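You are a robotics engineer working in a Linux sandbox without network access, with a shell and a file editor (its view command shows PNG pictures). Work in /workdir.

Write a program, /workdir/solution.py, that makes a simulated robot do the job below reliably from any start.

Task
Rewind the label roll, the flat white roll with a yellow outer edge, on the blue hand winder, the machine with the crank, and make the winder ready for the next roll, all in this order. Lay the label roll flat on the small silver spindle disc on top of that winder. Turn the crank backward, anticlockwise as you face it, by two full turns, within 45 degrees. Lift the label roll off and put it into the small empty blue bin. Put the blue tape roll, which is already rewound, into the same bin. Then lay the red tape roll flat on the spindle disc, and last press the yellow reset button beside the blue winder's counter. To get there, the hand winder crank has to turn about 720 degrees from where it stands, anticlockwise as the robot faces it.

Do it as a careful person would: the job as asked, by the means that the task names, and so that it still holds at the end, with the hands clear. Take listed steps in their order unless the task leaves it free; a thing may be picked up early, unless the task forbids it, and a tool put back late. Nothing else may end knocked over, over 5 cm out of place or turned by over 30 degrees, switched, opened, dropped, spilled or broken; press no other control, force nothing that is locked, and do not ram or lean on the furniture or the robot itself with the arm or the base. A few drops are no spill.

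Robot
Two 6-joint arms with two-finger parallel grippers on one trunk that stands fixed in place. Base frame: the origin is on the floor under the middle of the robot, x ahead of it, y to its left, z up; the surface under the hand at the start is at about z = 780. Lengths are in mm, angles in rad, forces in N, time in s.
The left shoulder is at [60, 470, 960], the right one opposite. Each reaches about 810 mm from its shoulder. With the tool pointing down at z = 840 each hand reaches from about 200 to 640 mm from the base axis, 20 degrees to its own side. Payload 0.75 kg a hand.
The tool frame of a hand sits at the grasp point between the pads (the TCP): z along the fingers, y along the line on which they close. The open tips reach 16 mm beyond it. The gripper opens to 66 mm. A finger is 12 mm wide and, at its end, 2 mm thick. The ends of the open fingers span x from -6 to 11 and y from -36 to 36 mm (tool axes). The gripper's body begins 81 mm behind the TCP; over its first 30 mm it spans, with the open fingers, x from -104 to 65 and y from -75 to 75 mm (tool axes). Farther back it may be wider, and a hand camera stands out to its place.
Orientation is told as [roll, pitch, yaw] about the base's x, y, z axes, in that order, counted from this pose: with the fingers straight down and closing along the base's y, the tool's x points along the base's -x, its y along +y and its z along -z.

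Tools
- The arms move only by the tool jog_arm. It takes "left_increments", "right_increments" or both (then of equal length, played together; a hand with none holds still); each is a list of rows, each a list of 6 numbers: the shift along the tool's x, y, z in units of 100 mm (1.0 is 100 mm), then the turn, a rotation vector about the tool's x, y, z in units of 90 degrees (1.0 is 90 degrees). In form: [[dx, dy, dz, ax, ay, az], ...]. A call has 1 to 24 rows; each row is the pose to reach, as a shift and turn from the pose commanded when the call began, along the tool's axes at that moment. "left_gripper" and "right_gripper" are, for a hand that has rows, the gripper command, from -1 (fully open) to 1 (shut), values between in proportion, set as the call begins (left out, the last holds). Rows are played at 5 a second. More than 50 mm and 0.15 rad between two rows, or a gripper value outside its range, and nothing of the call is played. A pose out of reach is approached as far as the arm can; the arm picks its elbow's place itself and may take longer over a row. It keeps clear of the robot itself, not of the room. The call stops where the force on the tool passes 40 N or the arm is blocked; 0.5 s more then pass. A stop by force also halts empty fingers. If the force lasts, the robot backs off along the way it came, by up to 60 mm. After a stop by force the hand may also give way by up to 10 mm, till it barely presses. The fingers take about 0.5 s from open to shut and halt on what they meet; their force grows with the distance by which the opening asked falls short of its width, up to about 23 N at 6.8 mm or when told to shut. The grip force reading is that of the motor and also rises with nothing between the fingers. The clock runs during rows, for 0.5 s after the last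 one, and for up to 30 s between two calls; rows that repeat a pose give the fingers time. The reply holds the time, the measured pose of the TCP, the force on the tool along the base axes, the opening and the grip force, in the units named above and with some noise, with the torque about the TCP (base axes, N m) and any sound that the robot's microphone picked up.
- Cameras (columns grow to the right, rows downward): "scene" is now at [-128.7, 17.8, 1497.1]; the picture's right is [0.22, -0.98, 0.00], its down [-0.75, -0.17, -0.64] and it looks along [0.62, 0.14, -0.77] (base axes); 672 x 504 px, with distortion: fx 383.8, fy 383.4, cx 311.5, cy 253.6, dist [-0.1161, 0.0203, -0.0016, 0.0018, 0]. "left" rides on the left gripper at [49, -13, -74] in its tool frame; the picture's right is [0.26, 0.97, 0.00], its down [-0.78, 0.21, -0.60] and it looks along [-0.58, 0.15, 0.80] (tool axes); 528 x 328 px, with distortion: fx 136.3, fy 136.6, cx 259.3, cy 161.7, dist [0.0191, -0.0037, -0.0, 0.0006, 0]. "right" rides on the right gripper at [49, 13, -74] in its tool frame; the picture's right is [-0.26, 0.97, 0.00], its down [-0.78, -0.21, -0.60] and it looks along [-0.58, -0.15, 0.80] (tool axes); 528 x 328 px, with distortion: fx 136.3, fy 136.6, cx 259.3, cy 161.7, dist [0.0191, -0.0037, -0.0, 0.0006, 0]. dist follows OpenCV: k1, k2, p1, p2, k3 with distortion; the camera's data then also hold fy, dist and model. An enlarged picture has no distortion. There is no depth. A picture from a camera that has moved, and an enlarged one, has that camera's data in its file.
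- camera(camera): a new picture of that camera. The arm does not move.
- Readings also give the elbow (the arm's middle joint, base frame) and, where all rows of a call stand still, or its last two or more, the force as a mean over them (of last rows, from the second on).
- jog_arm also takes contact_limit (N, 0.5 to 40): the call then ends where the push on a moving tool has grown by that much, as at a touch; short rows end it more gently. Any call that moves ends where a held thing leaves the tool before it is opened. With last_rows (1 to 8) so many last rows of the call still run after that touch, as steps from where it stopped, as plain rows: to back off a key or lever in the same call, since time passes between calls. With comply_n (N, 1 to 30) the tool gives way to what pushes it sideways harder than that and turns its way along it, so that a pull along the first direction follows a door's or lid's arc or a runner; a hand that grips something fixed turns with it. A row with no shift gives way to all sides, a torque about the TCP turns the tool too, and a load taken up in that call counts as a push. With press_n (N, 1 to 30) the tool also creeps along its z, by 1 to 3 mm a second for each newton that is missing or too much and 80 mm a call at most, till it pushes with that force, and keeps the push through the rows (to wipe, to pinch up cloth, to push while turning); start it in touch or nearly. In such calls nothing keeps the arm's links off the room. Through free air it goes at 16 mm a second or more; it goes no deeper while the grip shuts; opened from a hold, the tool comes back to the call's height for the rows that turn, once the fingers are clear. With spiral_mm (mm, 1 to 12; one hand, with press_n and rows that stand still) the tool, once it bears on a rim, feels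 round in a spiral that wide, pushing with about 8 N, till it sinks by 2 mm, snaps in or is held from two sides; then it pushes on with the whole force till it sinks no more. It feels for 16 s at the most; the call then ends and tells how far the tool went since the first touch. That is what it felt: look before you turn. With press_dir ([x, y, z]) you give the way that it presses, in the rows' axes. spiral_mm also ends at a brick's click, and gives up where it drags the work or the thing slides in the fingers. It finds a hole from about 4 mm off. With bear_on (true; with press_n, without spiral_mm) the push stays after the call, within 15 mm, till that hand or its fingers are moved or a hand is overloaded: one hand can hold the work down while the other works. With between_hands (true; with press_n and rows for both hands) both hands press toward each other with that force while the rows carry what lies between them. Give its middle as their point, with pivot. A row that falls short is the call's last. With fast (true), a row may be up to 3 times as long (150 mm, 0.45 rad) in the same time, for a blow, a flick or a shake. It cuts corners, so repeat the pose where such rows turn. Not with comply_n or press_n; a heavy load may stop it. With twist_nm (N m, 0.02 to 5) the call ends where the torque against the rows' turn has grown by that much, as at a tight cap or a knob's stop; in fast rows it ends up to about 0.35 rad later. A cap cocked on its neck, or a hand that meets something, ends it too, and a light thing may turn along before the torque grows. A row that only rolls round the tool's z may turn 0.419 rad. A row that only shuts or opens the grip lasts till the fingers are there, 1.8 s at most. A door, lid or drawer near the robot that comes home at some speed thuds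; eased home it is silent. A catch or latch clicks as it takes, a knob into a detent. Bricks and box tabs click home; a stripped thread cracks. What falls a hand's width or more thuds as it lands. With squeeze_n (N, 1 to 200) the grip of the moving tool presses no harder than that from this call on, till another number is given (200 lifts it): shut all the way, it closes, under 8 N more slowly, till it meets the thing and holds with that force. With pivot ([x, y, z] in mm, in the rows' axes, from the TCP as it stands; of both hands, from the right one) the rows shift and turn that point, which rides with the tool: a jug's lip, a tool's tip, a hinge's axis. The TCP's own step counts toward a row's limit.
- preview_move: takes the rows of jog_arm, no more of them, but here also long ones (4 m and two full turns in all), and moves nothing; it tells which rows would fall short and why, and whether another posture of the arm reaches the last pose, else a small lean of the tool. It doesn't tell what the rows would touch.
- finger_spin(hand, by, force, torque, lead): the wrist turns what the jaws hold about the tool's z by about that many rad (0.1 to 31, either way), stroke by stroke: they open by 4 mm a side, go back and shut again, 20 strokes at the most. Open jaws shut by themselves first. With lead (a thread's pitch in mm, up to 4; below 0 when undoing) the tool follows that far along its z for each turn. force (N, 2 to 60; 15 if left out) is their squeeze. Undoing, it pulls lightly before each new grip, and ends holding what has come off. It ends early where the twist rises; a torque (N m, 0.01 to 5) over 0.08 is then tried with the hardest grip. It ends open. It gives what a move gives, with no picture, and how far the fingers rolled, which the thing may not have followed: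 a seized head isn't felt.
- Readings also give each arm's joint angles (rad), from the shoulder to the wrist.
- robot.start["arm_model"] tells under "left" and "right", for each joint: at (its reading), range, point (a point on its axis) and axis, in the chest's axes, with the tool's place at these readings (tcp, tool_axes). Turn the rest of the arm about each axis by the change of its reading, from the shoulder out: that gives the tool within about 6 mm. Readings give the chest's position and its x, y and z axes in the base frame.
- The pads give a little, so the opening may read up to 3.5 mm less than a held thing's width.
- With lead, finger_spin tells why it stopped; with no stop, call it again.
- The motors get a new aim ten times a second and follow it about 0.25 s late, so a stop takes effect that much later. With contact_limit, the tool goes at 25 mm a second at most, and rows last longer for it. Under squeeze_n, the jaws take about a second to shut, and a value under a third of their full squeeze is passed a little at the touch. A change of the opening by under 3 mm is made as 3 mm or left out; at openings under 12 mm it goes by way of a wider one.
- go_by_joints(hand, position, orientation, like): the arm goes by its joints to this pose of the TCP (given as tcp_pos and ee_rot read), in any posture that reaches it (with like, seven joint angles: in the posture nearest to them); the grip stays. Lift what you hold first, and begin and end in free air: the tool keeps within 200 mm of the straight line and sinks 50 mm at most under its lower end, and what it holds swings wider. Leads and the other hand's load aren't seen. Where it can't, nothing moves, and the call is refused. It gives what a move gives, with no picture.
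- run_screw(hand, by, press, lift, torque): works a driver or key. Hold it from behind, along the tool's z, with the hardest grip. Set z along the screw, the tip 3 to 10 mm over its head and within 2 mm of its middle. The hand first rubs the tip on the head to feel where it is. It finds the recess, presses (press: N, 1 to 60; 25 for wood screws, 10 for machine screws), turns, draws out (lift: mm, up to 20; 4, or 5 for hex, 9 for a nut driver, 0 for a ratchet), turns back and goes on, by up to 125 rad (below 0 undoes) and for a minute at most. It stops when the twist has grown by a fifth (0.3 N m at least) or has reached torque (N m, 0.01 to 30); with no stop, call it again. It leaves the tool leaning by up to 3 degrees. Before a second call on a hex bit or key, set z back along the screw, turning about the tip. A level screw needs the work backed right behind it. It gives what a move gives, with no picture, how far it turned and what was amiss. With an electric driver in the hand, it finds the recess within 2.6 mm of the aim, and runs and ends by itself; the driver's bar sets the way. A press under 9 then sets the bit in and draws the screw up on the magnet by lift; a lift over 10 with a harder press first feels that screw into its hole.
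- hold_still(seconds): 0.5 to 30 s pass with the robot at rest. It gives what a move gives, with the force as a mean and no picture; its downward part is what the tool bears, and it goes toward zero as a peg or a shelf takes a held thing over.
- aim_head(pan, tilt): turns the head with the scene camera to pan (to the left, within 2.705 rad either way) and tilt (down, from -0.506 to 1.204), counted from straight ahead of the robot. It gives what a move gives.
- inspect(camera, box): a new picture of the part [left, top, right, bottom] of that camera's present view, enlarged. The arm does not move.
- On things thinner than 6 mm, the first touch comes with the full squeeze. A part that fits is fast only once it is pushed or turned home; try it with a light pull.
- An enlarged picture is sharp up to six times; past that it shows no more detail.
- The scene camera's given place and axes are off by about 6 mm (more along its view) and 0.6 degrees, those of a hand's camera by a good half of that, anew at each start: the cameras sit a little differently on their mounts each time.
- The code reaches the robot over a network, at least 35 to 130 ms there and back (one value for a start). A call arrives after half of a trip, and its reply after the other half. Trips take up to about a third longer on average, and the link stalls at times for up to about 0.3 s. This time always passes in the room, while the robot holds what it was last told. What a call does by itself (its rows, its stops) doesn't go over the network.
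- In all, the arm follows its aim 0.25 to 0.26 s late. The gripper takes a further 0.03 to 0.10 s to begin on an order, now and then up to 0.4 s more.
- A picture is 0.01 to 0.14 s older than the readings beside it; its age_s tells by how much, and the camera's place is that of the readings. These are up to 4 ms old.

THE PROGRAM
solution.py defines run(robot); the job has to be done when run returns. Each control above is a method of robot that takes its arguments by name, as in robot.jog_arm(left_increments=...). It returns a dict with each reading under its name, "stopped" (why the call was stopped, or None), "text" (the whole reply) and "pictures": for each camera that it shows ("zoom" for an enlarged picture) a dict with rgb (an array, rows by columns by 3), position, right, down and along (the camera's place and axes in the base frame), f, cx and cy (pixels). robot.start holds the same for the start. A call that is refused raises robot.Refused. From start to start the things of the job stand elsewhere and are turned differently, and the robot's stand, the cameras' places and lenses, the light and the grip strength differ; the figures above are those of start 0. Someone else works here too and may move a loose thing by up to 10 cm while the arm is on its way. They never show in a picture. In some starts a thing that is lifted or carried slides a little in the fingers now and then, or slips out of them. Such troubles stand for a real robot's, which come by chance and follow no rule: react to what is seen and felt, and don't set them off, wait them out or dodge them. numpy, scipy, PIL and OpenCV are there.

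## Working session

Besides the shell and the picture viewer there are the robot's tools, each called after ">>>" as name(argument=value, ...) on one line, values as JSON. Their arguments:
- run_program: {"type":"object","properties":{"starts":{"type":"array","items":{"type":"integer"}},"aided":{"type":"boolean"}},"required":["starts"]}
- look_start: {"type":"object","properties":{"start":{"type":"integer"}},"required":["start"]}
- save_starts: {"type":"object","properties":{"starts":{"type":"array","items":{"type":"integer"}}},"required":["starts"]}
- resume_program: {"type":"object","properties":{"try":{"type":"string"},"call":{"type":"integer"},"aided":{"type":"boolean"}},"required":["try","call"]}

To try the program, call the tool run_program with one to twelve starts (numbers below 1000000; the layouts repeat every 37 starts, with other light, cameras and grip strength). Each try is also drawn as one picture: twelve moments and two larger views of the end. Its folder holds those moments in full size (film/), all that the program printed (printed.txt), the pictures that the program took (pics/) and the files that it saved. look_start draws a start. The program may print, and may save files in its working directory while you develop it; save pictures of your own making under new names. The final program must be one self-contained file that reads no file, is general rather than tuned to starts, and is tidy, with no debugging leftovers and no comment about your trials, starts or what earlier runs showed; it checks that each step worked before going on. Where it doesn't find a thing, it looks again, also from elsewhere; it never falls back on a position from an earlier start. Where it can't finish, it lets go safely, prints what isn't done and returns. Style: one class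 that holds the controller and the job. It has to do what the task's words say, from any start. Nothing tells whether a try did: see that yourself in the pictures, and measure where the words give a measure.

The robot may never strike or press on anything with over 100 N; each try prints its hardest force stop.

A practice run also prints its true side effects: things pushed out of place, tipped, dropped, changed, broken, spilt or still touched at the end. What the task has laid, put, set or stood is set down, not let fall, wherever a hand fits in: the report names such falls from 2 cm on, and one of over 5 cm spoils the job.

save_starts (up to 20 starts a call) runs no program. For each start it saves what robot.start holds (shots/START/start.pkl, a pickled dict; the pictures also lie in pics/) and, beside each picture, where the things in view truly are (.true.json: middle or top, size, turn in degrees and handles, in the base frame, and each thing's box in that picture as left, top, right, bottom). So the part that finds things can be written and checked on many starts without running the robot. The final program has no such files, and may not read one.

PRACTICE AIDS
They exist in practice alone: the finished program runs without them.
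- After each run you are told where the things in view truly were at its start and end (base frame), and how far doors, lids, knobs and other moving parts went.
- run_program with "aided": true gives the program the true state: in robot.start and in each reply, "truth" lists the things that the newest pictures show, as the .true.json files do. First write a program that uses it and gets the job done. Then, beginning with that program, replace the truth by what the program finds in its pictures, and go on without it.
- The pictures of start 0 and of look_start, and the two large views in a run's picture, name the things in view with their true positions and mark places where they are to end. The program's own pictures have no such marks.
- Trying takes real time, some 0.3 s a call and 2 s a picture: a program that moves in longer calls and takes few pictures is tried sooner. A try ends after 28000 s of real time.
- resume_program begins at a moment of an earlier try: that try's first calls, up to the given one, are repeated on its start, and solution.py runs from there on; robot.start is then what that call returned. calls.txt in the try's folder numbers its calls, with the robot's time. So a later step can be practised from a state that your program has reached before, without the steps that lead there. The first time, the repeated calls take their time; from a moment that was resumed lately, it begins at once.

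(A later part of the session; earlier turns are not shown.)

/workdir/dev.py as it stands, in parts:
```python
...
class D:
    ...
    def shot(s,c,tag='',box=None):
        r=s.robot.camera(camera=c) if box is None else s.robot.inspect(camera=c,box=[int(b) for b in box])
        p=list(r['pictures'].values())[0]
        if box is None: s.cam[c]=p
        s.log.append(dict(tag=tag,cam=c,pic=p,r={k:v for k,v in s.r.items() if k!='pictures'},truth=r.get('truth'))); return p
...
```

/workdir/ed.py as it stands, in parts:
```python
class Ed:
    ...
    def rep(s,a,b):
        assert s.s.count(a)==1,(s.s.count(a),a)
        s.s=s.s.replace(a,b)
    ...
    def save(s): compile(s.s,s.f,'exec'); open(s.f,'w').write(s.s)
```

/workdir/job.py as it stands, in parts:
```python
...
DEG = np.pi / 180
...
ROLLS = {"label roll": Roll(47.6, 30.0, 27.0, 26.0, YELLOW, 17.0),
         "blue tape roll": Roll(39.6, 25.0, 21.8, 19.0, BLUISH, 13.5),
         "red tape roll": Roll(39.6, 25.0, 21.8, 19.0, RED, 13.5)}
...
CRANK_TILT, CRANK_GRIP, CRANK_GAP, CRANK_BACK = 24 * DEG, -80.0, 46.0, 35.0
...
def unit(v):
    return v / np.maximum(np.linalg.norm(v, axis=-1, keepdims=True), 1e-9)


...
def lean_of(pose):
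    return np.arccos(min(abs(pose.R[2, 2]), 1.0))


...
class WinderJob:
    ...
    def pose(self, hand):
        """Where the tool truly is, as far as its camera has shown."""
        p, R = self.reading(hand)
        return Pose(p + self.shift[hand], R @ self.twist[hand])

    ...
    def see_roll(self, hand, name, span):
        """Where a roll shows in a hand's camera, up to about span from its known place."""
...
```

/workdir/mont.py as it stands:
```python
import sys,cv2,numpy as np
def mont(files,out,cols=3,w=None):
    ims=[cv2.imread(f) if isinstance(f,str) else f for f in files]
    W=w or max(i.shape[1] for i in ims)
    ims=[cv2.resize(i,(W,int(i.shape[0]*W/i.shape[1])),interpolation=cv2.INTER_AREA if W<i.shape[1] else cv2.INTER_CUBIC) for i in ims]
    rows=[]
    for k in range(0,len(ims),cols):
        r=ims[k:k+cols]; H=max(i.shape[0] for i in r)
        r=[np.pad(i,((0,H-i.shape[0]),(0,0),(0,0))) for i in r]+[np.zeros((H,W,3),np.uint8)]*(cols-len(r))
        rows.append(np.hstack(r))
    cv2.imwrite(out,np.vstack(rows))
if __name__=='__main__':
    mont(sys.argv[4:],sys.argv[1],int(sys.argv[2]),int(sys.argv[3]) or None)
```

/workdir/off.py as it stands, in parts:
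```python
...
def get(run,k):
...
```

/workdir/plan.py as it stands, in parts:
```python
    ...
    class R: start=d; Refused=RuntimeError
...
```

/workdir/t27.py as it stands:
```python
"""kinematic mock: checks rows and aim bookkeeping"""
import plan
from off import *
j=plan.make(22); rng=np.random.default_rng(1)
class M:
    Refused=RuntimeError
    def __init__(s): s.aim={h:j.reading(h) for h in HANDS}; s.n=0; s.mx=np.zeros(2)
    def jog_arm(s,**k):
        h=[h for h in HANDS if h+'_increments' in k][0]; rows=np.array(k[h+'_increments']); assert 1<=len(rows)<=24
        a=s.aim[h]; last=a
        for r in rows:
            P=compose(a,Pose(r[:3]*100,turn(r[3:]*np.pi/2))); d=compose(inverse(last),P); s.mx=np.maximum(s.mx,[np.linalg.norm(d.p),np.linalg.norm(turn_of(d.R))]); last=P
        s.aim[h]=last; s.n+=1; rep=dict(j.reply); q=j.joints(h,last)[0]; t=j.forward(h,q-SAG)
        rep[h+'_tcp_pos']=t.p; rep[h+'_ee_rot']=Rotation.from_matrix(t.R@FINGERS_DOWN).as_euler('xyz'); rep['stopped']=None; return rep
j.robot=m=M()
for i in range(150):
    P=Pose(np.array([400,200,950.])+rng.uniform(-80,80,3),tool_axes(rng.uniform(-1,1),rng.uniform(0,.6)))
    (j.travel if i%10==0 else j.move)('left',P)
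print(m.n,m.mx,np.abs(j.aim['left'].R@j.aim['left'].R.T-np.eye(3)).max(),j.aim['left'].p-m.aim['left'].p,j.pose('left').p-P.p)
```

```bash
cd /workdir && cat ed.py off.py t35b.py t36.py
```

```text
class Ed:
    def __init__(s,f='job.py'): s.f=f; s.s=open(f).read()
    def rep(s,a,b):
        assert s.s.count(a)==1,(s.s.count(a),a)
        s.s=s.s.replace(a,b)
    def cut(s,a,b,new):
        assert s.s.count(a)==1,(s.s.count(a),a)
        i=s.s.index(a); j=s.s.index(b,i+1); s.s=s.s[:i]+new+s.s[j:]
    def save(s): compile(s.s,s.f,'exec'); open(s.f,'w').write(s.s)
import pickle,glob,cv2,numpy as np
import job
from job import *
from mont import mont
np.set_printoptions(precision=2,suppress=True,linewidth=200)
class Rb:
    Refused=RuntimeError
def get(run,k):
    d=glob.glob(f'/workdir/runs/{run}*')[0] if not run.startswith('/') else run
    raw,st,truth=pickle.load(open(f'{d}/raw/{k:03d}.pkl','rb'))
    j=WinderJob.__new__(WinderJob); j.setbacks=j.relays=j.fumbles=0; j.__dict__.update(st); j.random=np.random.default_rng(0); j.robot=Rb(); j.mount.setdefault('scene',ORIGIN); j.trim={h:np.zeros(6) for h in HANDS}
    sh=dict(raw); sh['rgb']=cv2.imdecode(raw['png'],1); sh['mask']=np.ones(sh['rgb'].shape[:2],np.float32)
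    j.overview=getattr(j,'overview',sh); white=getattr(j,'white',np.ones(3))
    if sh['cam'] in HANDS:
        for fg in finger_points(j.gap(sh['cam'])): j.blank(sh,to_base(j.pose(sh['cam']),fg))
        white=np.median(sh['rgb'][sh['mask']==0],0)+10
    j.add_maps(sh,white)
    j.picture=lambda *a,**k:dict(sh); j.zoom=lambda *a:dict(sh)
    return j,sh,truth
def draw(j,sh,pts,K=2,box=None,gamma=.7,col=(0,255,0),im=None):
    if im is None:
        im=cv2.resize(sh['rgb'][...,::-1],None,fx=K,fy=K,interpolation=cv2.INTER_CUBIC); im=(255*(im/255.)**gamma).astype(np.uint8)
    for q in j.project(sh,pts[:,:3]): cv2.circle(im,tuple(((q+.5)*K).astype(int)),1,col,-1)
    return im if box is None else im[box[1]*K:box[3]*K,box[0]*K:box[2]*K]
from off import *
for run,k in (('020_start9',14),('020_start9',15),('020_start9',16),('020_start15',14),('020_start15',15),('020_start15',16)):
  for name in ROLLS:
    j,sh,truth=get(run,k)
    known=j.rolls.get(name)
    j.rolls={n:p for n,p in j.rolls.items() if n!=name}
    pose,merit=j.find_roll(sh,name,j.resting_places(ROLLS[name]),2*LYING)
    print(run,k,sh['cam'],name,pose.p,round(merit,2),'facing',round(abs(unit(sh['frame'].p-pose.p)@pose.R[:,2]),2))
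from off import *
import time
for run,k in (('022_start124',20),('022_start124',29),('019_start83',20),('019_start53',20),('022_start124',25),('022_start124',27),('022_start123',19)):
    j,sh,truth=get(run,k); c=j.crank; t=time.time(); sc=[]
    s0=j.sight
    def sight(*a,**kw):
        r=s0(*a,**kw); sc.append(round(float(r[1]),2)); return r
    j.sight=sight
    try: d=j.sight_crank('left'); print(run,k,round(c/DEG),round(d/DEG,1),max(sc),len(sc),round(time.time()-t,1),[t['now'] for t in truth or [] if t['name']=='hand winder crank'])
    except Retry as w: print(run,k,w,sc)
```

```bash
cd /workdir && for s in 143 139 140 135; do echo == $s; awk '/press_reset/{f=1} f' runs/023_start$s/log.txt | grep -E 'move|REPLY|push' | sed -n '3,16p' | cut -c1-170; done
```

```text
== 143
c384 t599   move l [531 121 866] err [-0.7 0.7 0.7] 0.2d n 1 F [-14 19 2]
c385 t599   move l [533 121 866] err [-0.0 0.4 0.5] 0.2d n 1 F [-15 18 4]
c386 t600   move l [536 121 866] err [-1.0 0.3 0.3] 0.3d n 1 F [-16 18 3]
c387 t601   move l [538 121 866] err [-0.3 -0.2 0.2] 0.2d n 1 F [-16 18 3]
c388 t602   move l [541 121 866] err [-1.5 -0.3 0.1] 0.3d n 1 F [-18 19 3]
c389 t602   REPLY jog_arm ['heard: click'] 
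c389 t603   move l [543 121 866] err [-0.8 -0.8 0.5] 0.3d n 1 F [-9 7 4]
c390 t603   move l [546 121 866] err [-2.8 -1.0 0.7] 0.4d n 1 F [-18 17 4]
c391 t604   push #69 got 14.7 of 23 truth {}
c392 t606   move l [486 121 866] err [0.2 -2.0 -1.1] 0.4d n 1 F [13 -18 -6]
== 139
c380 t564   move l [528 114 866] err [0.0 -0.3 -1.4] 0.2d n 1 F [-13 14 4]
c381 t565   move l [531 114 866] err [0.7 0.3 -1.5] 0.3d n 1 F [-15 15 3]
c382 t566   move l [533 114 866] err [-0.2 -0.4 -2.0] 0.2d n 1 F [-13 15 3]
c383 t567   move l [536 114 866] err [-0.6 -0.3 -2.1] 0.2d n 1 F [-16 18 3]
c384 t568   move l [538 114 866] err [-0.9 -0.2 -2.0] 0.3d n 1 F [-17 18 2]
c385 t568   REPLY jog_arm ['heard: click'] 
c385 t568   move l [541 114 866] err [-1.1 -0.5 -2.1] 0.4d n 1 F [-17 18 4]
c386 t569   move l [543 114 866] err [-2.7 -0.8 -2.1] 0.4d n 1 F [-18 16 4]
c387 t570   push #64 got 14.8 of 23 truth {}
c388 t572   move l [484 115 866] err [0.3 -1.4 -2.3] 0.5d n 1 F [12 -16 -8]
== 140
c357 t511   move l [537 115 866] err [0.6 -2.6 -0.1] 0.4d n 1 F [-14 17 3]
c358 t512   move l [539 115 866] err [-0.3 -0.5 -0.5] 0.2d n 1 F [-11 13 3]
c359 t513   move l [542 115 866] err [-0.5 -0.2 1.2] 0.3d n 1 F [-14 17 2]
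c360 t514   move l [544 115 866] err [-0.4 -1.1 1.0] 0.3d n 1 F [-15 17 4]
c361 t514   move l [547 115 866] err [-0.5 -1.6 0.7] 0.4d n 1 F [-16 17 4]
c362 t514   REPLY jog_arm ['heard: click'] 
c362 t515   move l [549 115 866] err [-1.3 -2.0 0.8] 0.2d n 1 F [-17 18 2]
c363 t516   move l [552 115 866] err [-2.0 -3.3 -0.2] 0.1d n 1 F [-20 19 4]
c364 t517   push #57 got 15.5 of 23 truth {}
c365 t518   move l [492 115 866] err [0.5 -1.0 -1.1] 0.2d n 1 F [12 -16 -7]
== 135
c362 t552   move l [537 67 866] err [0.3 -0.4 0.0] 0.2d n 1 F [-14 18 3]
c363 t552   move l [540 67 866] err [0.7 -0.9 0.4] 0.3d n 1 F [-13 18 4]
c364 t553   move l [542 67 866] err [-0.2 1.0 -3.8] 0.7d n 1 F [-12 14 5]
c365 t554   move l [545 67 866] err [0.9 -1.4 2.4] 0.2d n 1 F [-9 9 -0]
c366 t555   move l [547 67 866] err [0.8 -3.5 1.6] 0.4d n 1 F [-15 20 3]
c367 t556   move l [550 67 866] err [-1.8 -3.5 -0.6] 0.4d n 1 F [-4 1 6]
c368 t556   REPLY jog_arm ['heard: click'] 
c368 t556   move l [552 67 866] err [-2.1 -3.3 -1.2] 0.5d n 1 F [-18 19 4]
c369 t557   move l [555 67 866] err [-2.8 -3.5 -1.5] 0.4d n 1 F [-20 21 4]
c370 t558   push #59 got 17.2 of 23 truth {}
c371 t560   move l [493 68 866] err [-0.4 -0.2 -4.7] 0.6d n 1 F [14 -19 -8]
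```

```bash
cd /workdir && cat runs/023_start143/printed.txt; grep -nE 'bring|destinations|REPLY|EXC|pick|put ' runs/023_start143/log.txt | cut -c1-260 | sed -n '1,90p'
```

```text
A step went wrong: stopped in row 4 (left hand): the force on the tool passed its limit at 40 N (the readings are from after the stop); the commanded pose is now the measured one
A step went wrong: stopped in row 2 (left hand): the force on the tool passed its limit at 40 N (the readings are from after the stop); the commanded pose is now the measured one
A step went wrong: the left arm is too short for this way
The job is done.
16:c19 t22  bring label roll disc
22:c22 t26   destinations #9 disc[685 351]0+1/44211
23:c22 t26   pick label roll
36:c32 t45   put 
59:c50 t67  bring label roll disc
66:c53 t71   bring label roll disc
177:c160 t256   bring label roll disc
184:c164 t259  bring label roll bin
185:c164 t259   destinations #30 bin[367 -24]0+17/0 bin[390 -33]0+10/0 bench[357 144]16+0/1 bench[396 103]17+0/5 bench[666 1]128+371/77 bench[436 73]25+0/12 bench[357 193]20+0/5 bench[484 -148]15+237/0 bench[495 -98]21+83/0 bench[685 -49]147+2877/81 bench[498 
186:c164 t259   pick label roll
199:c174 t278   put 
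237:c206 t313  bring label roll bin
243:c209 t319  bring blue tape roll bin
244:c209 t319   destinations #36 bin[330 -100]0+10/1 bench[357 144]19+0/2 bench[486 72]17+0/38 bench[396 103]18+0/6 bench[656 1]270+221/37 bench[606 11]93+18/8 bench[436 73]20+0/15 bench[525 -28]20+9/1 bench[357 193]20+0/6 bench[484 -148]15+283/0
245:c209 t319   pick blue tape roll
258:c223 t341   put 
278:c238 t361    REPLY jog_arm [] stopped in row 4 (left hand): the force on the tool passed its limit at 40 N (th
279:c238 t362    put #41 EXC Retry('stopped in row 4 (left hand): the force on the tool passed its limit at 40 N (the readings are from after the stop); the commanded pose is now the measur []
280:c238 t362   bring #41 EXC Retry('stopped in row 4 (left hand): the force on the tool passed its limit at 40 N (the readings are from after the stop); the commanded pose is now the measur []
282:c239 t362   REPLY jog_arm [] stopped in row 3 (left hand): the force on the tool passed its limit at 40 N (th
284:c240 t364  bring blue tape roll bin
285:c241 t364   REPLY jog_arm [] stopped in row 2 (left hand): the force on the tool passed its limit at 40 N (th
290:c244 t372   destinations #42 bin[330 -100]0+16/1 bench[357 144]20+0/2 bench[556 12]26+5/3 bench[486 72]23+0/40 bench[396 103]24+0/6 bench[656 1]271+242/38 bench[606 11]93+16/8 bench[436 73]26+0/15 bench[525 -38]18+9/1 bench[357 193]27+0/6 bench[484 -148]15
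291:c244 t372   put 
305:c252 t390    REPLY jog_arm [] stopped in row 3 (left hand): the force on the tool passed its limit at 40 N (th
306:c253 t395    REPLY jog_arm [] stopped in row 3 (left hand): the force on the tool passed its limit at 40 N (th
307:c254 t396    REPLY jog_arm [] stopped in row 2 (left hand): the force on the tool passed its limit at 40 N (th
308:c254 t397    put #46 EXC Retry('stopped in row 2 (left hand): the force on the tool passed its limit at 40 N (the readings are from after the stop); the commanded pose is now the measur ['[0.51 0.38]', '[0.53 0.31]', '[0.34 1.00]', '[0.37 1.00]', '[0.31 1.
309:c254 t397   bring #46 EXC Retry('stopped in row 2 (left hand): the force on the tool passed its limit at 40 N (the readings are from after the stop); the commanded pose is now the measur ['[0.51 0.38]', '[0.53 0.31]', '[0.34 1.00]', '[0.37 1.00]', '[0.31 1
311:c254 t397  bring blue tape roll bin
316:c257 t404   destinations #47 bin[330 -100]0+14/1 bench[357 144]21+0/2 bench[556 12]27+6/3 bench[486 72]21+0/42 bench[396 103]23+0/6 bench[656 1]272+250/38 bench[606 11]93+17/9 bench[436 73]25+0/16 bench[525 -28]21+10/1 bench[357 193]25+0/7 bench[484 -148]1
317:c257 t404   put 
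325:c266 t425    REPLY jog_arm [] stopped in row 1 (left hand): the force on the tool passed its limit at 40 N (th
332:c269 t427    put #51 EXC Retry('the left arm is too short for this way') ['[0.52 0.37]', '[0.49 0.37]', '[0.51 0.37]', '[0.52 0.37]', '[0.49 0.37]', '[0.32 0.71]']
333:c269 t427   bring #51 EXC Retry('the left arm is too short for this way') ['[0.52 0.37]', '[0.49 0.37]', '[0.51 0.37]', '[0.52 0.37]', '[0.49 0.37]', '[0.32 0.71]']
336:c270 t433  bring blue tape roll bin
341:c273 t440   destinations #52 bin[330 -100]0+15/2 bench[357 144]20+0/3 bench[556 12]27+7/4 bench[486 72]22+0/41 bench[396 103]23+0/7 bench[656 1]272+241/38 bench[606 11]93+18/9 bench[436 73]25+0/17 bench[525 -38]20+10/2 bench[357 193]26+0/7 bench[484 -148]1
342:c273 t440   put 
380:c307 t481  bring blue tape roll bin
386:c310 t487  bring red tape roll disc
387:c310 t487   destinations #56 disc[685 351]0+3/44457 bench[357 144]13+0/2 bench[566 2]16+7/3 bench[555 -48]30+19/1 bench[616 1]33+22/7 bench[486 72]12+0/41 bench[396 103]13+0/6 bench[535 -98]82+71/0 bench[605 -49]189+178/2 bench[514 -148]582+571/0 bench[666
388:c310 t487   pick red tape roll
401:c324 t509   put 
418:c340 t527  bring red tape roll disc
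424:c344 t534   destinations #61 disc[685 351]0+3/42593 bench[566 2]22+7/3 bench[555 -48]36+19/0 bench[616 1]39+23/8 bench[486 72]18+0/29 bench[396 103]19+0/5 bench[535 -98]88+71/0 bench[605 -49]195+179/2 bench[514 -148]588+571/0 bench[666 1]476+459/53
425:c344 t534   pick red tape roll
438:c354 t553   put 
461:c372 t575  bring red tape roll disc
467:c375 t580  bring label roll bin
468:c375 t580  bring blue tape roll bin
469:c375 t580  bring red tape roll disc
485:c389 t602   REPLY jog_arm ['heard: click'] 
490:c392 t606  bring label roll bin
496:c395 t612  bring blue tape roll bin
497:c395 t612  bring red tape roll disc
```

```bash
cd /workdir && for s in 123 124 125 126 127 128 129 130 131 132 133 134; do echo == $s; awk '/heard: click/{f=1} f' runs/022_start$s/log.txt | awk '/push/{print; exit} {print}' | cut -c1-120; done
```

```text
== 123
c369 t532   REPLY jog_arm ['heard: click'] 
c369 t532   move l [549 110 866] err [-1.5 -1.4 -0.9] 0.2d n 1 F [-19 19 3]
c370 t533   move l [551 110 866] err [-3.3 -2.3 -1.9] 0.3d n 1 F [-22 21 5]
c371 t534   move l [554 110 866] err [-5.4 -3.2 -2.5] 0.5d n 1 F [-27 24 7]
c372 t535   push #59 got 14.7 of 23 truth {}
== 124
c389 t562   REPLY jog_arm ['heard: click'] 
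c389 t562   move l [546 61 866] err [-1.2 -2.4 -1.5] 0.3d n 1 F [-20 21 4]
c390 t563   move l [548 61 866] err [-3.4 -3.3 -1.9] 0.4d n 1 F [-21 19 5]
c391 t563   REPLY jog_arm [] stopped in row 1 (left hand): the force on the tool passed its limit at 40 N (th
c391 t564   push #67 got 14.1 of 23 truth {}
== 125
c397 t578   REPLY jog_arm ['heard: click'] 
c397 t578   move l [534 176 866] err [-1.4 0.1 -0.6] 0.4d n 1 F [-15 13 4]
c398 t579   move l [537 176 866] err [-2.4 -0.2 -0.8] 0.3d n 1 F [-20 16 4]
c399 t580   move l [539 176 866] err [-4.6 -0.6 -1.1] 0.4d n 1 F [-25 18 7]
c400 t581   push #68 got 15.4 of 23 truth {}
== 126
c349 t501   REPLY jog_arm ['heard: click'] 
c349 t502   move l [551 170 866] err [-0.9 -0.3 -0.2] 0.2d n 1 F [-13 12 5]
c350 t503   move l [554 170 866] err [-1.0 -0.2 -0.2] 0.3d n 1 F [-18 15 6]
c351 t504   move l [556 170 866] err [-3.0 -0.2 -0.3] 0.4d n 1 F [-25 19 8]
c352 t504   move l [559 170 866] err [-5.4 -0.5 -0.5] 0.6d n 1 F [-31 21 10]
c353 t505   push #54 got 17.1 of 23 truth {}
== 127
c354 t505   REPLY jog_arm ['heard: click'] 
c354 t505   move l [607 151 866] err [-1.2 -0.3 -0.0] 0.2d n 1 F [-18 14 4]
c355 t506   move l [609 151 866] err [-2.1 -0.6 -0.3] 0.5d n 1 F [-28 19 7]
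c356 t506   REPLY jog_arm [] stopped in row 1 (left hand): the force on the tool passed its limit at 40 N (th
c356 t507   push #57 got 15.4 of 23 truth {}
== 128
c368 t538   REPLY jog_arm ['heard: click'] 
c368 t539   move l [548 161 866] err [-0.9 0.1 -1.0] 0.1d n 1 F [-17 16 4]
c369 t540   move l [551 161 866] err [-2.0 0.2 -1.1] 0.2d n 1 F [-18 17 4]
c370 t541   move l [553 161 866] err [-4.0 -0.1 -1.3] 0.5d n 1 F [-26 21 7]
c371 t541   push #59 got 16.0 of 23 truth {}
== 129
c421 t609   REPLY jog_arm ['heard: click'] 
c421 t610   move l [540 52 866] err [-2.2 -0.3 -1.5] 0.1d n 1 F [-21 22 4]
c422 t610   move l [542 52 866] err [-3.7 -1.3 -2.0] 0.2d n 1 F [-22 23 5]
c423 t611   move l [545 52 866] err [-6.2 -2.3 -2.9] 0.4d n 1 F [-28 27 6]
c424 t612   push #70 got 16.2 of 23 truth {}
== 130
c338 t498   REPLY jog_arm ['heard: click'] 
c338 t499   move l [551 165 866] err [-0.7 -0.6 -1.0] 0.2d n 1 F [-15 12 4]
c339 t500   move l [553 165 866] err [-1.5 -0.8 -0.8] 0.1d n 1 F [-20 16 6]
c340 t501   move l [556 165 866] err [-3.7 -1.0 -0.9] 0.3d n 1 F [-24 20 7]
c341 t501   move l [558 165 866] err [-5.9 -1.1 -1.0] 0.5d n 1 F [-32 21 8]
c342 t502   push #54 got 14.1 of 23 truth {}
== 131
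c361 t536   REPLY jog_arm ['heard: click'] 
c361 t537   move l [539 111 866] err [-1.5 -1.8 -0.8] 0.3d n 1 F [-16 18 4]
c362 t538   move l [542 111 866] err [-1.2 -2.0 -0.9] 0.3d n 1 F [-18 19 4]
c363 t538   move l [544 111 866] err [-3.3 -2.5 -1.1] 0.4d n 1 F [-24 23 7]
c364 t538   REPLY jog_arm [] stopped in row 1 (left hand): the force on the tool passed its limit at 40 N (th
c364 t540   push #57 got 16.7 of 23 truth {}
== 132
c340 t501   REPLY jog_arm ['heard: click'] 
c340 t502   move l [545 162 866] err [-1.0 -0.8 -1.1] 0.1d n 1 F [-14 14 6]
c341 t502   move l [548 162 866] err [-1.6 -1.0 -1.6] 0.2d n 1 F [-16 12 6]
c342 t503   move l [550 162 866] err [-3.6 -1.1 -1.7] 0.6d n 1 F [-26 19 6]
c343 t504   move l [553 162 866] err [-5.9 -1.1 -1.8] 0.8d n 1 F [-30 23 9]
c344 t505   push #55 got 16.6 of 23 truth {}
== 133
c390 t545   REPLY jog_arm ['heard: click'] 
c390 t546   move l [545 70 866] err [-1.5 -0.4 -0.5] 0.4d n 1 F [-17 22 3]
c391 t546   move l [547 70 866] err [-3.5 -0.8 -0.6] 0.4d n 1 F [-22 24 7]
c392 t546   REPLY jog_arm [] stopped in row 1 (left hand): the force on the tool passed its limit at 40 N (th
c392 t547   push #60 got 16.5 of 23 truth {}
== 134
c335 t489   REPLY jog_arm ['heard: click'] 
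c335 t490   move l [555 132 866] err [-2.3 -1.7 0.1] 0.2d n 1 F [-17 16 3]
c336 t491   move l [558 132 866] err [-3.3 -1.8 0.1] 0.1d n 1 F [-18 18 4]
c337 t492   move l [560 132 866] err [-5.3 -2.3 -0.3] 0.5d n 1 F [-27 21 8]
c338 t492   push #54 got 14.7 of 23 truth {}
```

```bash
cd /workdir && python3 - <<'E'
from ed import Ed
e=Ed()
e.rep("""        After a click it goes on by one stride only.
""","""        One stride after a click, less lag will do.
""")
e.rep("""            clicked = self.clicks > clicks
            try:""","""            if self.clicks > clicks:
                lag = early_lag = CLICK_LAG
            try:""")
e.rep("""            if clicked or distance - got > (lag if got >= least else early_lag):""","""            if distance - got > (lag if got >= least else early_lag):""")
e.rep("""CRANK_TILT, CRANK_GRIP, CRANK_GAP, CRANK_BACK = 24 * DEG, -80.0, 46.0, 35.0
""","""CRANK_TILT, CRANK_GRIP, CRANK_GAP, CRANK_BACK = 24 * DEG, -80.0, 46.0, 35.0
CLICK_LAG = 3.0  # of the tool behind its aim, when a button that has clicked is at its stop
""")
e.rep("""                if leant[1].prod() > score.prod() + 0.1 and leant[1][0] > 0.5:
""","""                facing = abs(unit(shot["frame"].p - leant[0].p) @ leant[0].R[:, 2])
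                edge_on = facing < 0.3  # a roll seen so fits any straight line
                if leant[1].prod() > score.prod() + 0.1 and leant[1][0] > 0.5 and not edge_on:
""")
e.rep("""            edge_on = abs(unit(shot["frame"].p - pose.p) @ pose.R[:, 2]) < 0.3  # fits any line
            return pose if merit > 0.5 and not edge_on else None
""","""            return pose if merit > 0.5 else None
""")
e.rep("""        roll, plans = ROLLS[name], []
        for kind, place, after, _ in options:
""","""        roll, plans = ROLLS[name], []
        caution = 1 + min(self.fumbles, 2)  # after a failure, an awkward way gives way to a relay
        for kind, place, after, _ in options:
""")
e.rep("""plans.append((cost + after, kind, frame, lean))""","""plans.append((caution * cost + after, kind, frame, lean))""")
e.save()
E
cat > t37.py <<'E'
from off import *
j,sh,truth=get('023_start145',37)
print(sh['cam'],{n:p.p for n,p in j.rolls.items()})
for seed in range(3):
    j,sh,truth=get('023_start145',37); j.random=np.random.default_rng(seed)
    try: r=j.see_roll(sh['cam'],'blue tape roll',30); print(r.p,lean_of(r)/DEG)
    except Retry as w: print(w)
E
python3 t37.py; python3 t35b.py; cat t33.py
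```

```text
left {'label roll': array([ 354.71, -109.84,  797.92]), 'blue tape roll': array([539.07, 134.98, 789.52]), 'red tape roll': array([626.08, -90.45, 789.16])}
the blue tape roll is not where it was
the blue tape roll is not where it was
the blue tape roll is not where it was
020_start9 14 right label roll [415.17  70.89 794.92] 0.88 facing 0.83
020_start9 14 right blue tape roll [576.17 -54.01 789.91] 0.63 facing 0.79
020_start9 14 right red tape roll [ 672.86 -169.68  789.15] 0.85 facing 0.65
020_start9 15 left label roll [425.89  54.69 791.72] 0.93 facing 0.93
020_start9 15 left blue tape roll [803.83 225.54 941.1 ] 0.48 facing 0.18
020_start9 15 left red tape roll [835.38  59.04 941.07] 0.0 facing 0.2
020_start9 16 left label roll [774.58 357.53 961.99] 0.0 facing 0.04
020_start9 16 left blue tape roll [783.38 340.72 939.7 ] 0.29 facing 0.27
020_start9 16 left red tape roll [847.22 320.26 944.89] 0.0 facing 0.2
020_start15 14 right label roll [319.19 137.6  793.15] 0.91 facing 0.86
020_start15 14 right blue tape roll [520.26  14.14 789.47] 0.69 facing 0.83
020_start15 14 right red tape roll [620.84 -76.36 789.17] 0.85 facing 0.66
020_start15 15 left label roll [318.34 146.23 792.47] 0.92 facing 0.91
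020_start15 15 left blue tape roll [619.41 378.64 953.03] 0.2 facing 0.35
020_start15 15 left red tape roll [652.87 247.27 940.79] 0.26 facing 0.3
020_start15 16 left label roll [725.41 472.91 942.58] 0.2 facing 0.23
020_start15 16 left blue tape roll [476.52 490.89 789.9 ] 0.19 facing 0.93
020_start15 16 left red tape roll [783.26 429.86 941.51] 0.13 facing 0.21
"""regression of roll finding against the logged results"""
from off import *
import re,sys
from multiprocessing import Pool
scene={};hand=[]
for d in sorted(glob.glob('/workdir/runs/01[457]_start*')):
    L=open(d+'/log.txt').read(); bins={int(k) for k in re.findall(r'find_bin #(\d+)',L)}
    for m in re.finditer(r'find_roll #(\d+) (\D+) \[(.*?)\]\[.*?\] (\S+)',L):
        k=int(m[1]); rec=(m[2],np.array(m[3].split(),float),float(m[4]))
        if k in bins: scene.setdefault((d,k),[]).append(rec)
        else: hand.append((d,k,rec))
def sc(c):
    (d,k),recs=c; j,sh,T=get(d,k); j.park=lambda h:None; j.surveyed=None; j.usual_shift=np.zeros(3); j.first_found=lambda f:None
    got={}; f=j.find_roll
    def g(shot,name,*a,**kw):
        r=f(shot,name,*a,**kw); got[name]=r; return r
    j.find_roll=g; j.survey()
    return [(d[14:],k,'S',n,old,got[n][1],np.linalg.norm(got[n][0].p-p)) for n,p,old in recs if n in got]
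def hd(c):
    d,k,(n,p,old)=c; j,sh,T=get(d,k)
    if n not in j.rolls: return []
    got=[]; f=j.find_roll
    j.find_roll=lambda *a,**kw:(got.append(f(*a,**kw)),got[-1])[1]
    try: j.see_roll(sh['cam'],n,110)
    except Retry: pass
    return [(d[14:],k,'H',n,old,got[0][1],np.linalg.norm(got[0][0].p-p))]
if __name__=='__main__':
    with Pool(2) as p: R=sum(p.map(sc,list(scene.items())[::3],1)+p.map(hd,hand[::2],1),[])
    for kind in 'SH': print(kind,sum(r[2]==kind for r in R),np.mean([r[4:6] for r in R if r[2]==kind],0))
    for r in R:
        if (r[6]>4 and max(r[4:6])>.4) or abs(r[4]-r[5])>.12 or (r[2]=='H' and r[5]<.55): print(*r[:5],f'{r[5]:.2f} {r[6]:.0f}')
```

```bash
cd /workdir && python3 - <<'E'
from ed import Ed
e=Ed()
e.rep("""                facing = abs(unit(shot["frame"].p - leant[0].p) @ leant[0].R[:, 2])
                edge_on = facing < 0.3  # a roll seen so fits any straight line
                if leant[1].prod() > score.prod() + 0.1 and leant[1][0] > 0.5 and not edge_on:
""","""                better = leant[1].prod() > score.prod() + 0.1 and leant[1][0] > 0.5
                if better and not self.edge_on(shot, leant[0]):
""")
e.rep("""            return pose if merit > 0.5 else None
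""","""            return pose if merit > 0.5 and not self.edge_on(shot, pose) else None
""")
e.rep("""    def screens(self):
""","""    @staticmethod
    def edge_on(shot, pose):
        \"\"\"Whether a roll would show nearly from its side, where any straight line fits it.\"\"\"
        return abs(unit(shot["frame"].p - pose.p) @ pose.R[:, 2]) < 0.3

    def screens(self):
""")
e.save()
E
python3 t37.py; python3 t27.py; awk 'length>100' job.py; time python3 t33.py
```

```text
left {'label roll': array([ 354.71, -109.84,  797.92]), 'blue tape roll': array([539.07, 134.98, 789.52]), 'red tape roll': array([626.08, -90.45, 789.16])}
the blue tape roll is not where it was
the blue tape roll is not where it was
the blue tape roll is not where it was
150 [34.88  0.13] 3.3306690738754696e-15 [-0. -0.  0.] [-2.16  0.31  0.93]
S 375 [0.79 0.79]
H 188 [0.8  0.85]
014_start42 40 S blue tape roll 0.49 0.68 5
014_start42 54 S blue tape roll 0.5 0.68 6
015_start92 10 H label roll 0.84 0.73 5
017_start52 10 H label roll 0.0 0.86 1
017_start52 14 H label roll 0.0 0.86 1
017_start52 18 H label roll 0.0 0.85 1
017_start52 22 H label roll 0.0 0.86 0
017_start52 26 H label roll 0.0 0.85 1
017_start52 30 H label roll 0.0 0.85 0
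017_start52 34 H label roll 0.0 0.85 0
017_start52 38 H label roll 0.0 0.87 0
017_start52 42 H label roll 0.0 0.86 0
017_start52 46 H label roll 0.0 0.87 1
real	5m27.782s
user	10m36.109s
sys	0m10.782s
```

```bash
cd /workdir && cp job.py solution.py && cp job.py v/job_024.py && python3 -m pyflakes solution.py 2>/dev/null; python3 -c "import solution"
```

```text
(no output)
```

>>> run_program(starts=[147,157,164,180,189,204,213,229,244,271,301,330], aided=false)

```text
start 147: the program ran to its end; ended at 568 s after 370 calls; force stops 0; side effects: none; picture: runs/024_start147/film.png
truly, at the start (base frame, mm): tag roll middle [315.0, 55.0, 793.0], turned 82.0 degrees; hand winder spindle top [690.0, 340.0, 944.0], turned -90.0 degrees; hand winder crank middle [539.0, 340.0, 900.0], turned to -0.0 degrees (shut 0.0, open 360.0); wound bin middle [411.0, -107.0, 815.0], turned -103.0 degrees; tape roll middle [534.0, 56.0, 789.0], turned -38.0 degrees; tape roll middle [609.0, -83.0, 789.0], turned 48.0 degrees; hand winder reset button middle [566.0, 115.0, 860.0], slid to -0.0 (shut 0.0, open 6.0); wire offcut middle [345.0, 210.0, 784.0], turned -1.0 degrees; wire offcut middle [299.0, 345.0, 784.0], turned 58.0 degrees; wire offcut middle [430.0, 107.0, 784.0], turned -111.0 degrees; slot liner former power switch middle [564.0, -460.0, 842.0], turned to 0.0 degrees (shut 0.0, open 90.0); slot liner former guard middle [688.0, -505.0, 978.0], turned to -0.0 degrees (shut 0.0, open 95.0)
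truly, at the end (base frame, mm): tag roll middle [464.0, -102.0, 797.0], turned 171.0 degrees; hand winder spindle top [690.0, 340.0, 944.0], turned -18.0 degrees; hand winder crank middle [539.0, 333.0, 899.0], turned to -708.0 degrees (shut 0.0, open 360.0); wound bin middle [413.0, -106.0, 815.0], turned -103.0 degrees; tape roll middle [382.0, -76.0, 793.0], turned -38.0 degrees; tape roll middle [686.0, 342.0, 953.0], turned 119.0 degrees; hand winder reset button middle [566.0, 115.0, 860.0], slid to -0.0 (shut 0.0, open 6.0); wire offcut middle [299.0, 345.0, 784.0], turned 58.0 degrees; slot liner former power switch middle [564.0, -460.0, 842.0], turned to 0.0 degrees (shut 0.0, open 90.0); bobbin middle [386.0, 745.0, 800.0], turned 180.0 degrees; coil winder start button middle [516.0, 710.0, 845.0], slid to -0.0 (shut 0.0, open 6.0); wire offcut middle [345.0, 210.0, 784.0], turned -1.0 degrees; slot liner former guard middle [688.0, -505.0, 978.0], turned to -0.0 degrees (shut 0.0, open 95.0); slot liner former start button middle [566.0, -750.0, 848.0], slid to -0.0 (shut 0.0, open 6.0); coil winder reset button middle [516.0, 780.0, 845.0], slid to -0.0 (shut 0.0, open 6.0); slot liner former creasing roller middle [710.0, -500.0, 950.0], turned to 0.0 degrees (shut 0.0, open 360.0)
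truly, parts that move: hand winder crank turns from 0 (shut) to 360 (open) degrees: -0 at the start, -708.4 to -0 on the way, -708 at the end; hand winder reset button slides from 0 (shut) to 6 (open) mm: -0 at the start, -0 to 6 on the way, -0 at the end; slot liner former power switch turns from 0 (shut) to 90 (open) degrees: 0 at the start, 0 to 0 on the way, 0 at the end; slot liner former guard turns from 0 (shut) to 95 (open) degrees: -0 at the start, -0 to -0 on the way, -0 at the end; coil winder start button slides from 0 (shut) to 6 (open) mm: -0 at the start, -0 to -0 on the way, -0 at the end; coil winder reset button slides from 0 (shut) to 6 (open) mm: -0 at the start, -0 to -0 on the way, -0 at the end; hand winder spindle turns from 0 (shut) to 360 (open) degrees: -0 at the start, -4250.3 to -0 on the way, -4247.7 at the end; hand winder spindle turns from 0 (shut) to 360 (open) degrees: -0 at the start, -0 to -0 on the way, -0 at the end
The job is done.

start 157: the program ran to its end; ended at 598 s after 391 calls; force stops 0; side effects: none; picture: runs/024_start157/film.png
truly, at the start (base frame, mm): tag roll middle [422.0, 46.0, 793.0], turned 95.0 degrees; hand winder spindle top [740.0, 290.0, 944.0], turned -90.0 degrees; hand winder crank middle [589.0, 290.0, 900.0], turned to -0.0 degrees (shut 0.0, open 360.0); wound bin middle [409.0, -118.0, 815.0], turned -99.0 degrees; tape roll middle [582.0, -75.0, 789.0], turned 175.0 degrees; tape roll middle [681.0, -194.0, 789.0], turned -113.0 degrees; hand winder reset button middle [616.0, 65.0, 860.0], slid to -0.0 (shut 0.0, open 6.0); wire offcut middle [445.0, 188.0, 784.0], turned -1.0 degrees; wire offcut middle [399.0, 323.0, 784.0], turned 58.0 degrees
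truly, at the end (base frame, mm): tag roll middle [448.0, -137.0, 797.0], turned 138.0 degrees; hand winder spindle top [740.0, 290.0, 944.0], turned -102.0 degrees; hand winder crank middle [589.0, 291.0, 900.0], turned to -722.1 degrees (shut 0.0, open 360.0); wound bin middle [408.0, -116.0, 815.0], turned -100.0 degrees; tape roll middle [377.0, -86.0, 793.0], turned 98.0 degrees; tape roll middle [741.0, 291.0, 953.0], turned -65.0 degrees; hand winder reset button middle [616.0, 65.0, 860.0], slid to -0.0 (shut 0.0, open 6.0); wire offcut middle [399.0, 323.0, 784.0], turned 58.0 degrees; bobbin middle [436.0, 695.0, 800.0], turned 180.0 degrees; slot liner former power switch middle [614.0, -510.0, 842.0], turned to 0.0 degrees (shut 0.0, open 90.0); bobbin middle [428.0, 780.0, 800.0], turned -154.0 degrees; wire offcut middle [445.0, 188.0, 784.0], turned -1.0 degrees; slot liner former guard middle [738.0, -555.0, 978.0], turned to -0.0 degrees (shut 0.0, open 95.0); slot liner former start button middle [616.0, -800.0, 848.0], slid to -0.0 (shut 0.0, open 6.0); slot liner former creasing roller middle [760.0, -550.0, 950.0], turned to 0.0 degrees (shut 0.0, open 360.0)
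truly, parts that move: hand winder crank turns from 0 (shut) to 360 (open) degrees: -0 at the start, -722.1 to -0 on the way, -722.1 at the end; hand winder reset button slides from 0 (shut) to 6 (open) mm: -0 at the start, -0 to 6 on the way, -0 at the end; coil winder start button slides from 0 (shut) to 6 (open) mm: -0 at the start, -0 to -0 on the way, -0 at the end; coil winder reset button slides from 0 (shut) to 6 (open) mm: -0 at the start, -0 to -0 on the way, -0 at the end; slot liner former guard turns from 0 (shut) to 95 (open) degrees: -0 at the start, -0 to -0 on the way, -0 at the end; slot liner former creasing roller turns from 0 (shut) to 360 (open) degrees: 0 at the start, 0 to 0 on the way, 0 at the end; slot liner former power switch turns from 0 (shut) to 90 (open) degrees: 0 at the start, 0 to 0 on the way, 0 at the end; hand winder spindle turns from 0 (shut) to 360 (open) degrees: -0 at the start, -4332.4 to -0 on the way, -4332.4 at the end
The job is done.

start 164: the program ran to its end; ended at 596 s after 395 calls; force stops 1, the hardest at 40 N; side effects: none; picture: runs/024_start164/film.png
truly, at the start (base frame, mm): tag roll middle [377.0, 125.0, 793.0], turned -22.0 degrees; hand winder spindle top [740.0, 390.0, 944.0], turned -90.0 degrees; hand winder crank middle [589.0, 390.0, 900.0], turned to -0.0 degrees (shut 0.0, open 360.0); wound bin middle [399.0, -86.0, 815.0], turned -93.0 degrees; tape roll middle [507.0, 56.0, 789.0], turned 98.0 degrees; tape roll middle [625.0, -69.0, 789.0], turned 110.0 degrees; hand winder reset button middle [616.0, 165.0, 860.0], slid to -0.0 (shut 0.0, open 6.0); wire offcut middle [390.0, 260.0, 784.0], turned -1.0 degrees; wire offcut middle [344.0, 395.0, 784.0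], turned 58.0 degrees; wire offcut middle [475.0, 157.0, 784.0], turned -111.0 degrees; slot liner former power switch middle [614.0, -410.0, 842.0], turned to 0.0 degrees (shut 0.0, open 90.0)
truly, at the end (base frame, mm): tag roll middle [448.0, -75.0, 797.0], turned 136.0 degrees; hand winder spindle top [740.0, 390.0, 944.0], turned -43.0 degrees; hand winder crank middle [589.0, 385.0, 899.0], turned to -712.2 degrees (shut 0.0, open 360.0); wound bin middle [399.0, -84.0, 815.0], turned -94.0 degrees; tape roll middle [366.0, -103.0, 793.0], turned 117.0 degrees; tape roll middle [741.0, 394.0, 953.0], turned -131.0 degrees; hand winder reset button middle [616.0, 165.0, 860.0], slid to -0.0 (shut 0.0, open 6.0); wire offcut middle [344.0, 395.0, 784.0], turned 58.0 degrees; wire offcut middle [390.0, 260.0, 784.0], turned -1.0 degrees; slot liner former power switch middle [614.0, -410.0, 842.0], turned to 0.0 degrees (shut 0.0, open 90.0); bobbin middle [436.0, 795.0, 800.0], turned 180.0 degrees; slot liner former start button middle [616.0, -700.0, 848.0], slid to -0.0 (shut 0.0, open 6.0); coil winder start button middle [566.0, 760.0, 845.0], slid to -0.0 (shut 0.0, open 6.0); slot liner former guard middle [738.0, -455.0, 978.0], turned to -0.0 degrees (shut 0.0, open 95.0); slot lining bench first drawer middle [517.0, -590.0, 627.0], slid to 0.0 (shut 0.0, open 340.0); wire offcut middle [475.0, 157.0, 784.0], turned -111.0 degrees
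truly, parts that move: hand winder crank turns from 0 (shut) to 360 (open) degrees: -0 at the start, -712.3 to -0 on the way, -712.2 at the end; hand winder reset button slides from 0 (shut) to 6 (open) mm: -0 at the start, -0 to 6 on the way, -0 at the end; slot liner former power switch turns from 0 (shut) to 90 (open) degrees: 0 at the start, 0 to 0 on the way, 0 at the end; coil winder start button slides from 0 (shut) to 6 (open) mm: -0 at the start, -0 to -0 on the way, -0 at the end; hand winder spindle turns from 0 (shut) to 360 (open) degrees: -0 at the start, -4273.6 to -0 on the way, -4273.2 at the end; coil winder reset button slides from 0 (shut) to 6 (open) mm: -0 at the start, -0 to -0 on the way, -0 at the end; slot liner former start button slides from 0 (shut) to 6 (open) mm: -0 at the start, -0 to -0 on the way, -0 at the end; slot liner former guard turns from 0 (shut) to 95 (open) degrees: -0 at the start, -0 to -0 on the way, -0 at the end
A step went wrong: stopped in row 6 (left hand): the held thing left the tool; the commanded pose is now the measured one
A step went wrong: the blue tape roll is not where it was
A step went wrong: stopped in row 6 (right hand): the held thing left the tool; the commanded pose is now the measured one
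The job is done.

start 180: the program ran to its end; ended at 585 s after 382 calls; force stops 1, the hardest at 40 N; side effects: none; picture: runs/024_start180/film.png
truly, at the start (base frame, mm): tag roll middle [370.0, 99.0, 793.0], turned -180.0 degrees; hand winder spindle top [690.0, 340.0, 944.0], turned -90.0 degrees; hand winder crank middle [539.0, 340.0, 900.0], turned to -0.0 degrees (shut 0.0, open 360.0); wound bin middle [368.0, -84.0, 815.0], turned -22.0 degrees; tape roll middle [542.0, 17.0, 789.0], turned 170.0 degrees; tape roll middle [603.0, -125.0, 789.0], turned 141.0 degrees; hand winder reset button middle [566.0, 115.0, 860.0], slid to -0.0 (shut 0.0, open 6.0); wire offcut middle [395.0, 269.0, 784.0], turned -1.0 degrees; slot liner former power switch middle [564.0, -460.0, 842.0], turned to 0.0 degrees (shut 0.0, open 90.0); wire offcut middle [349.0, 404.0, 784.0], turned 58.0 degrees; wire offcut middle [480.0, 166.0, 784.0], turned -111.0 degrees; slot liner former guard middle [688.0, -505.0, 978.0], turned to -0.0 degrees (shut 0.0, open 95.0)
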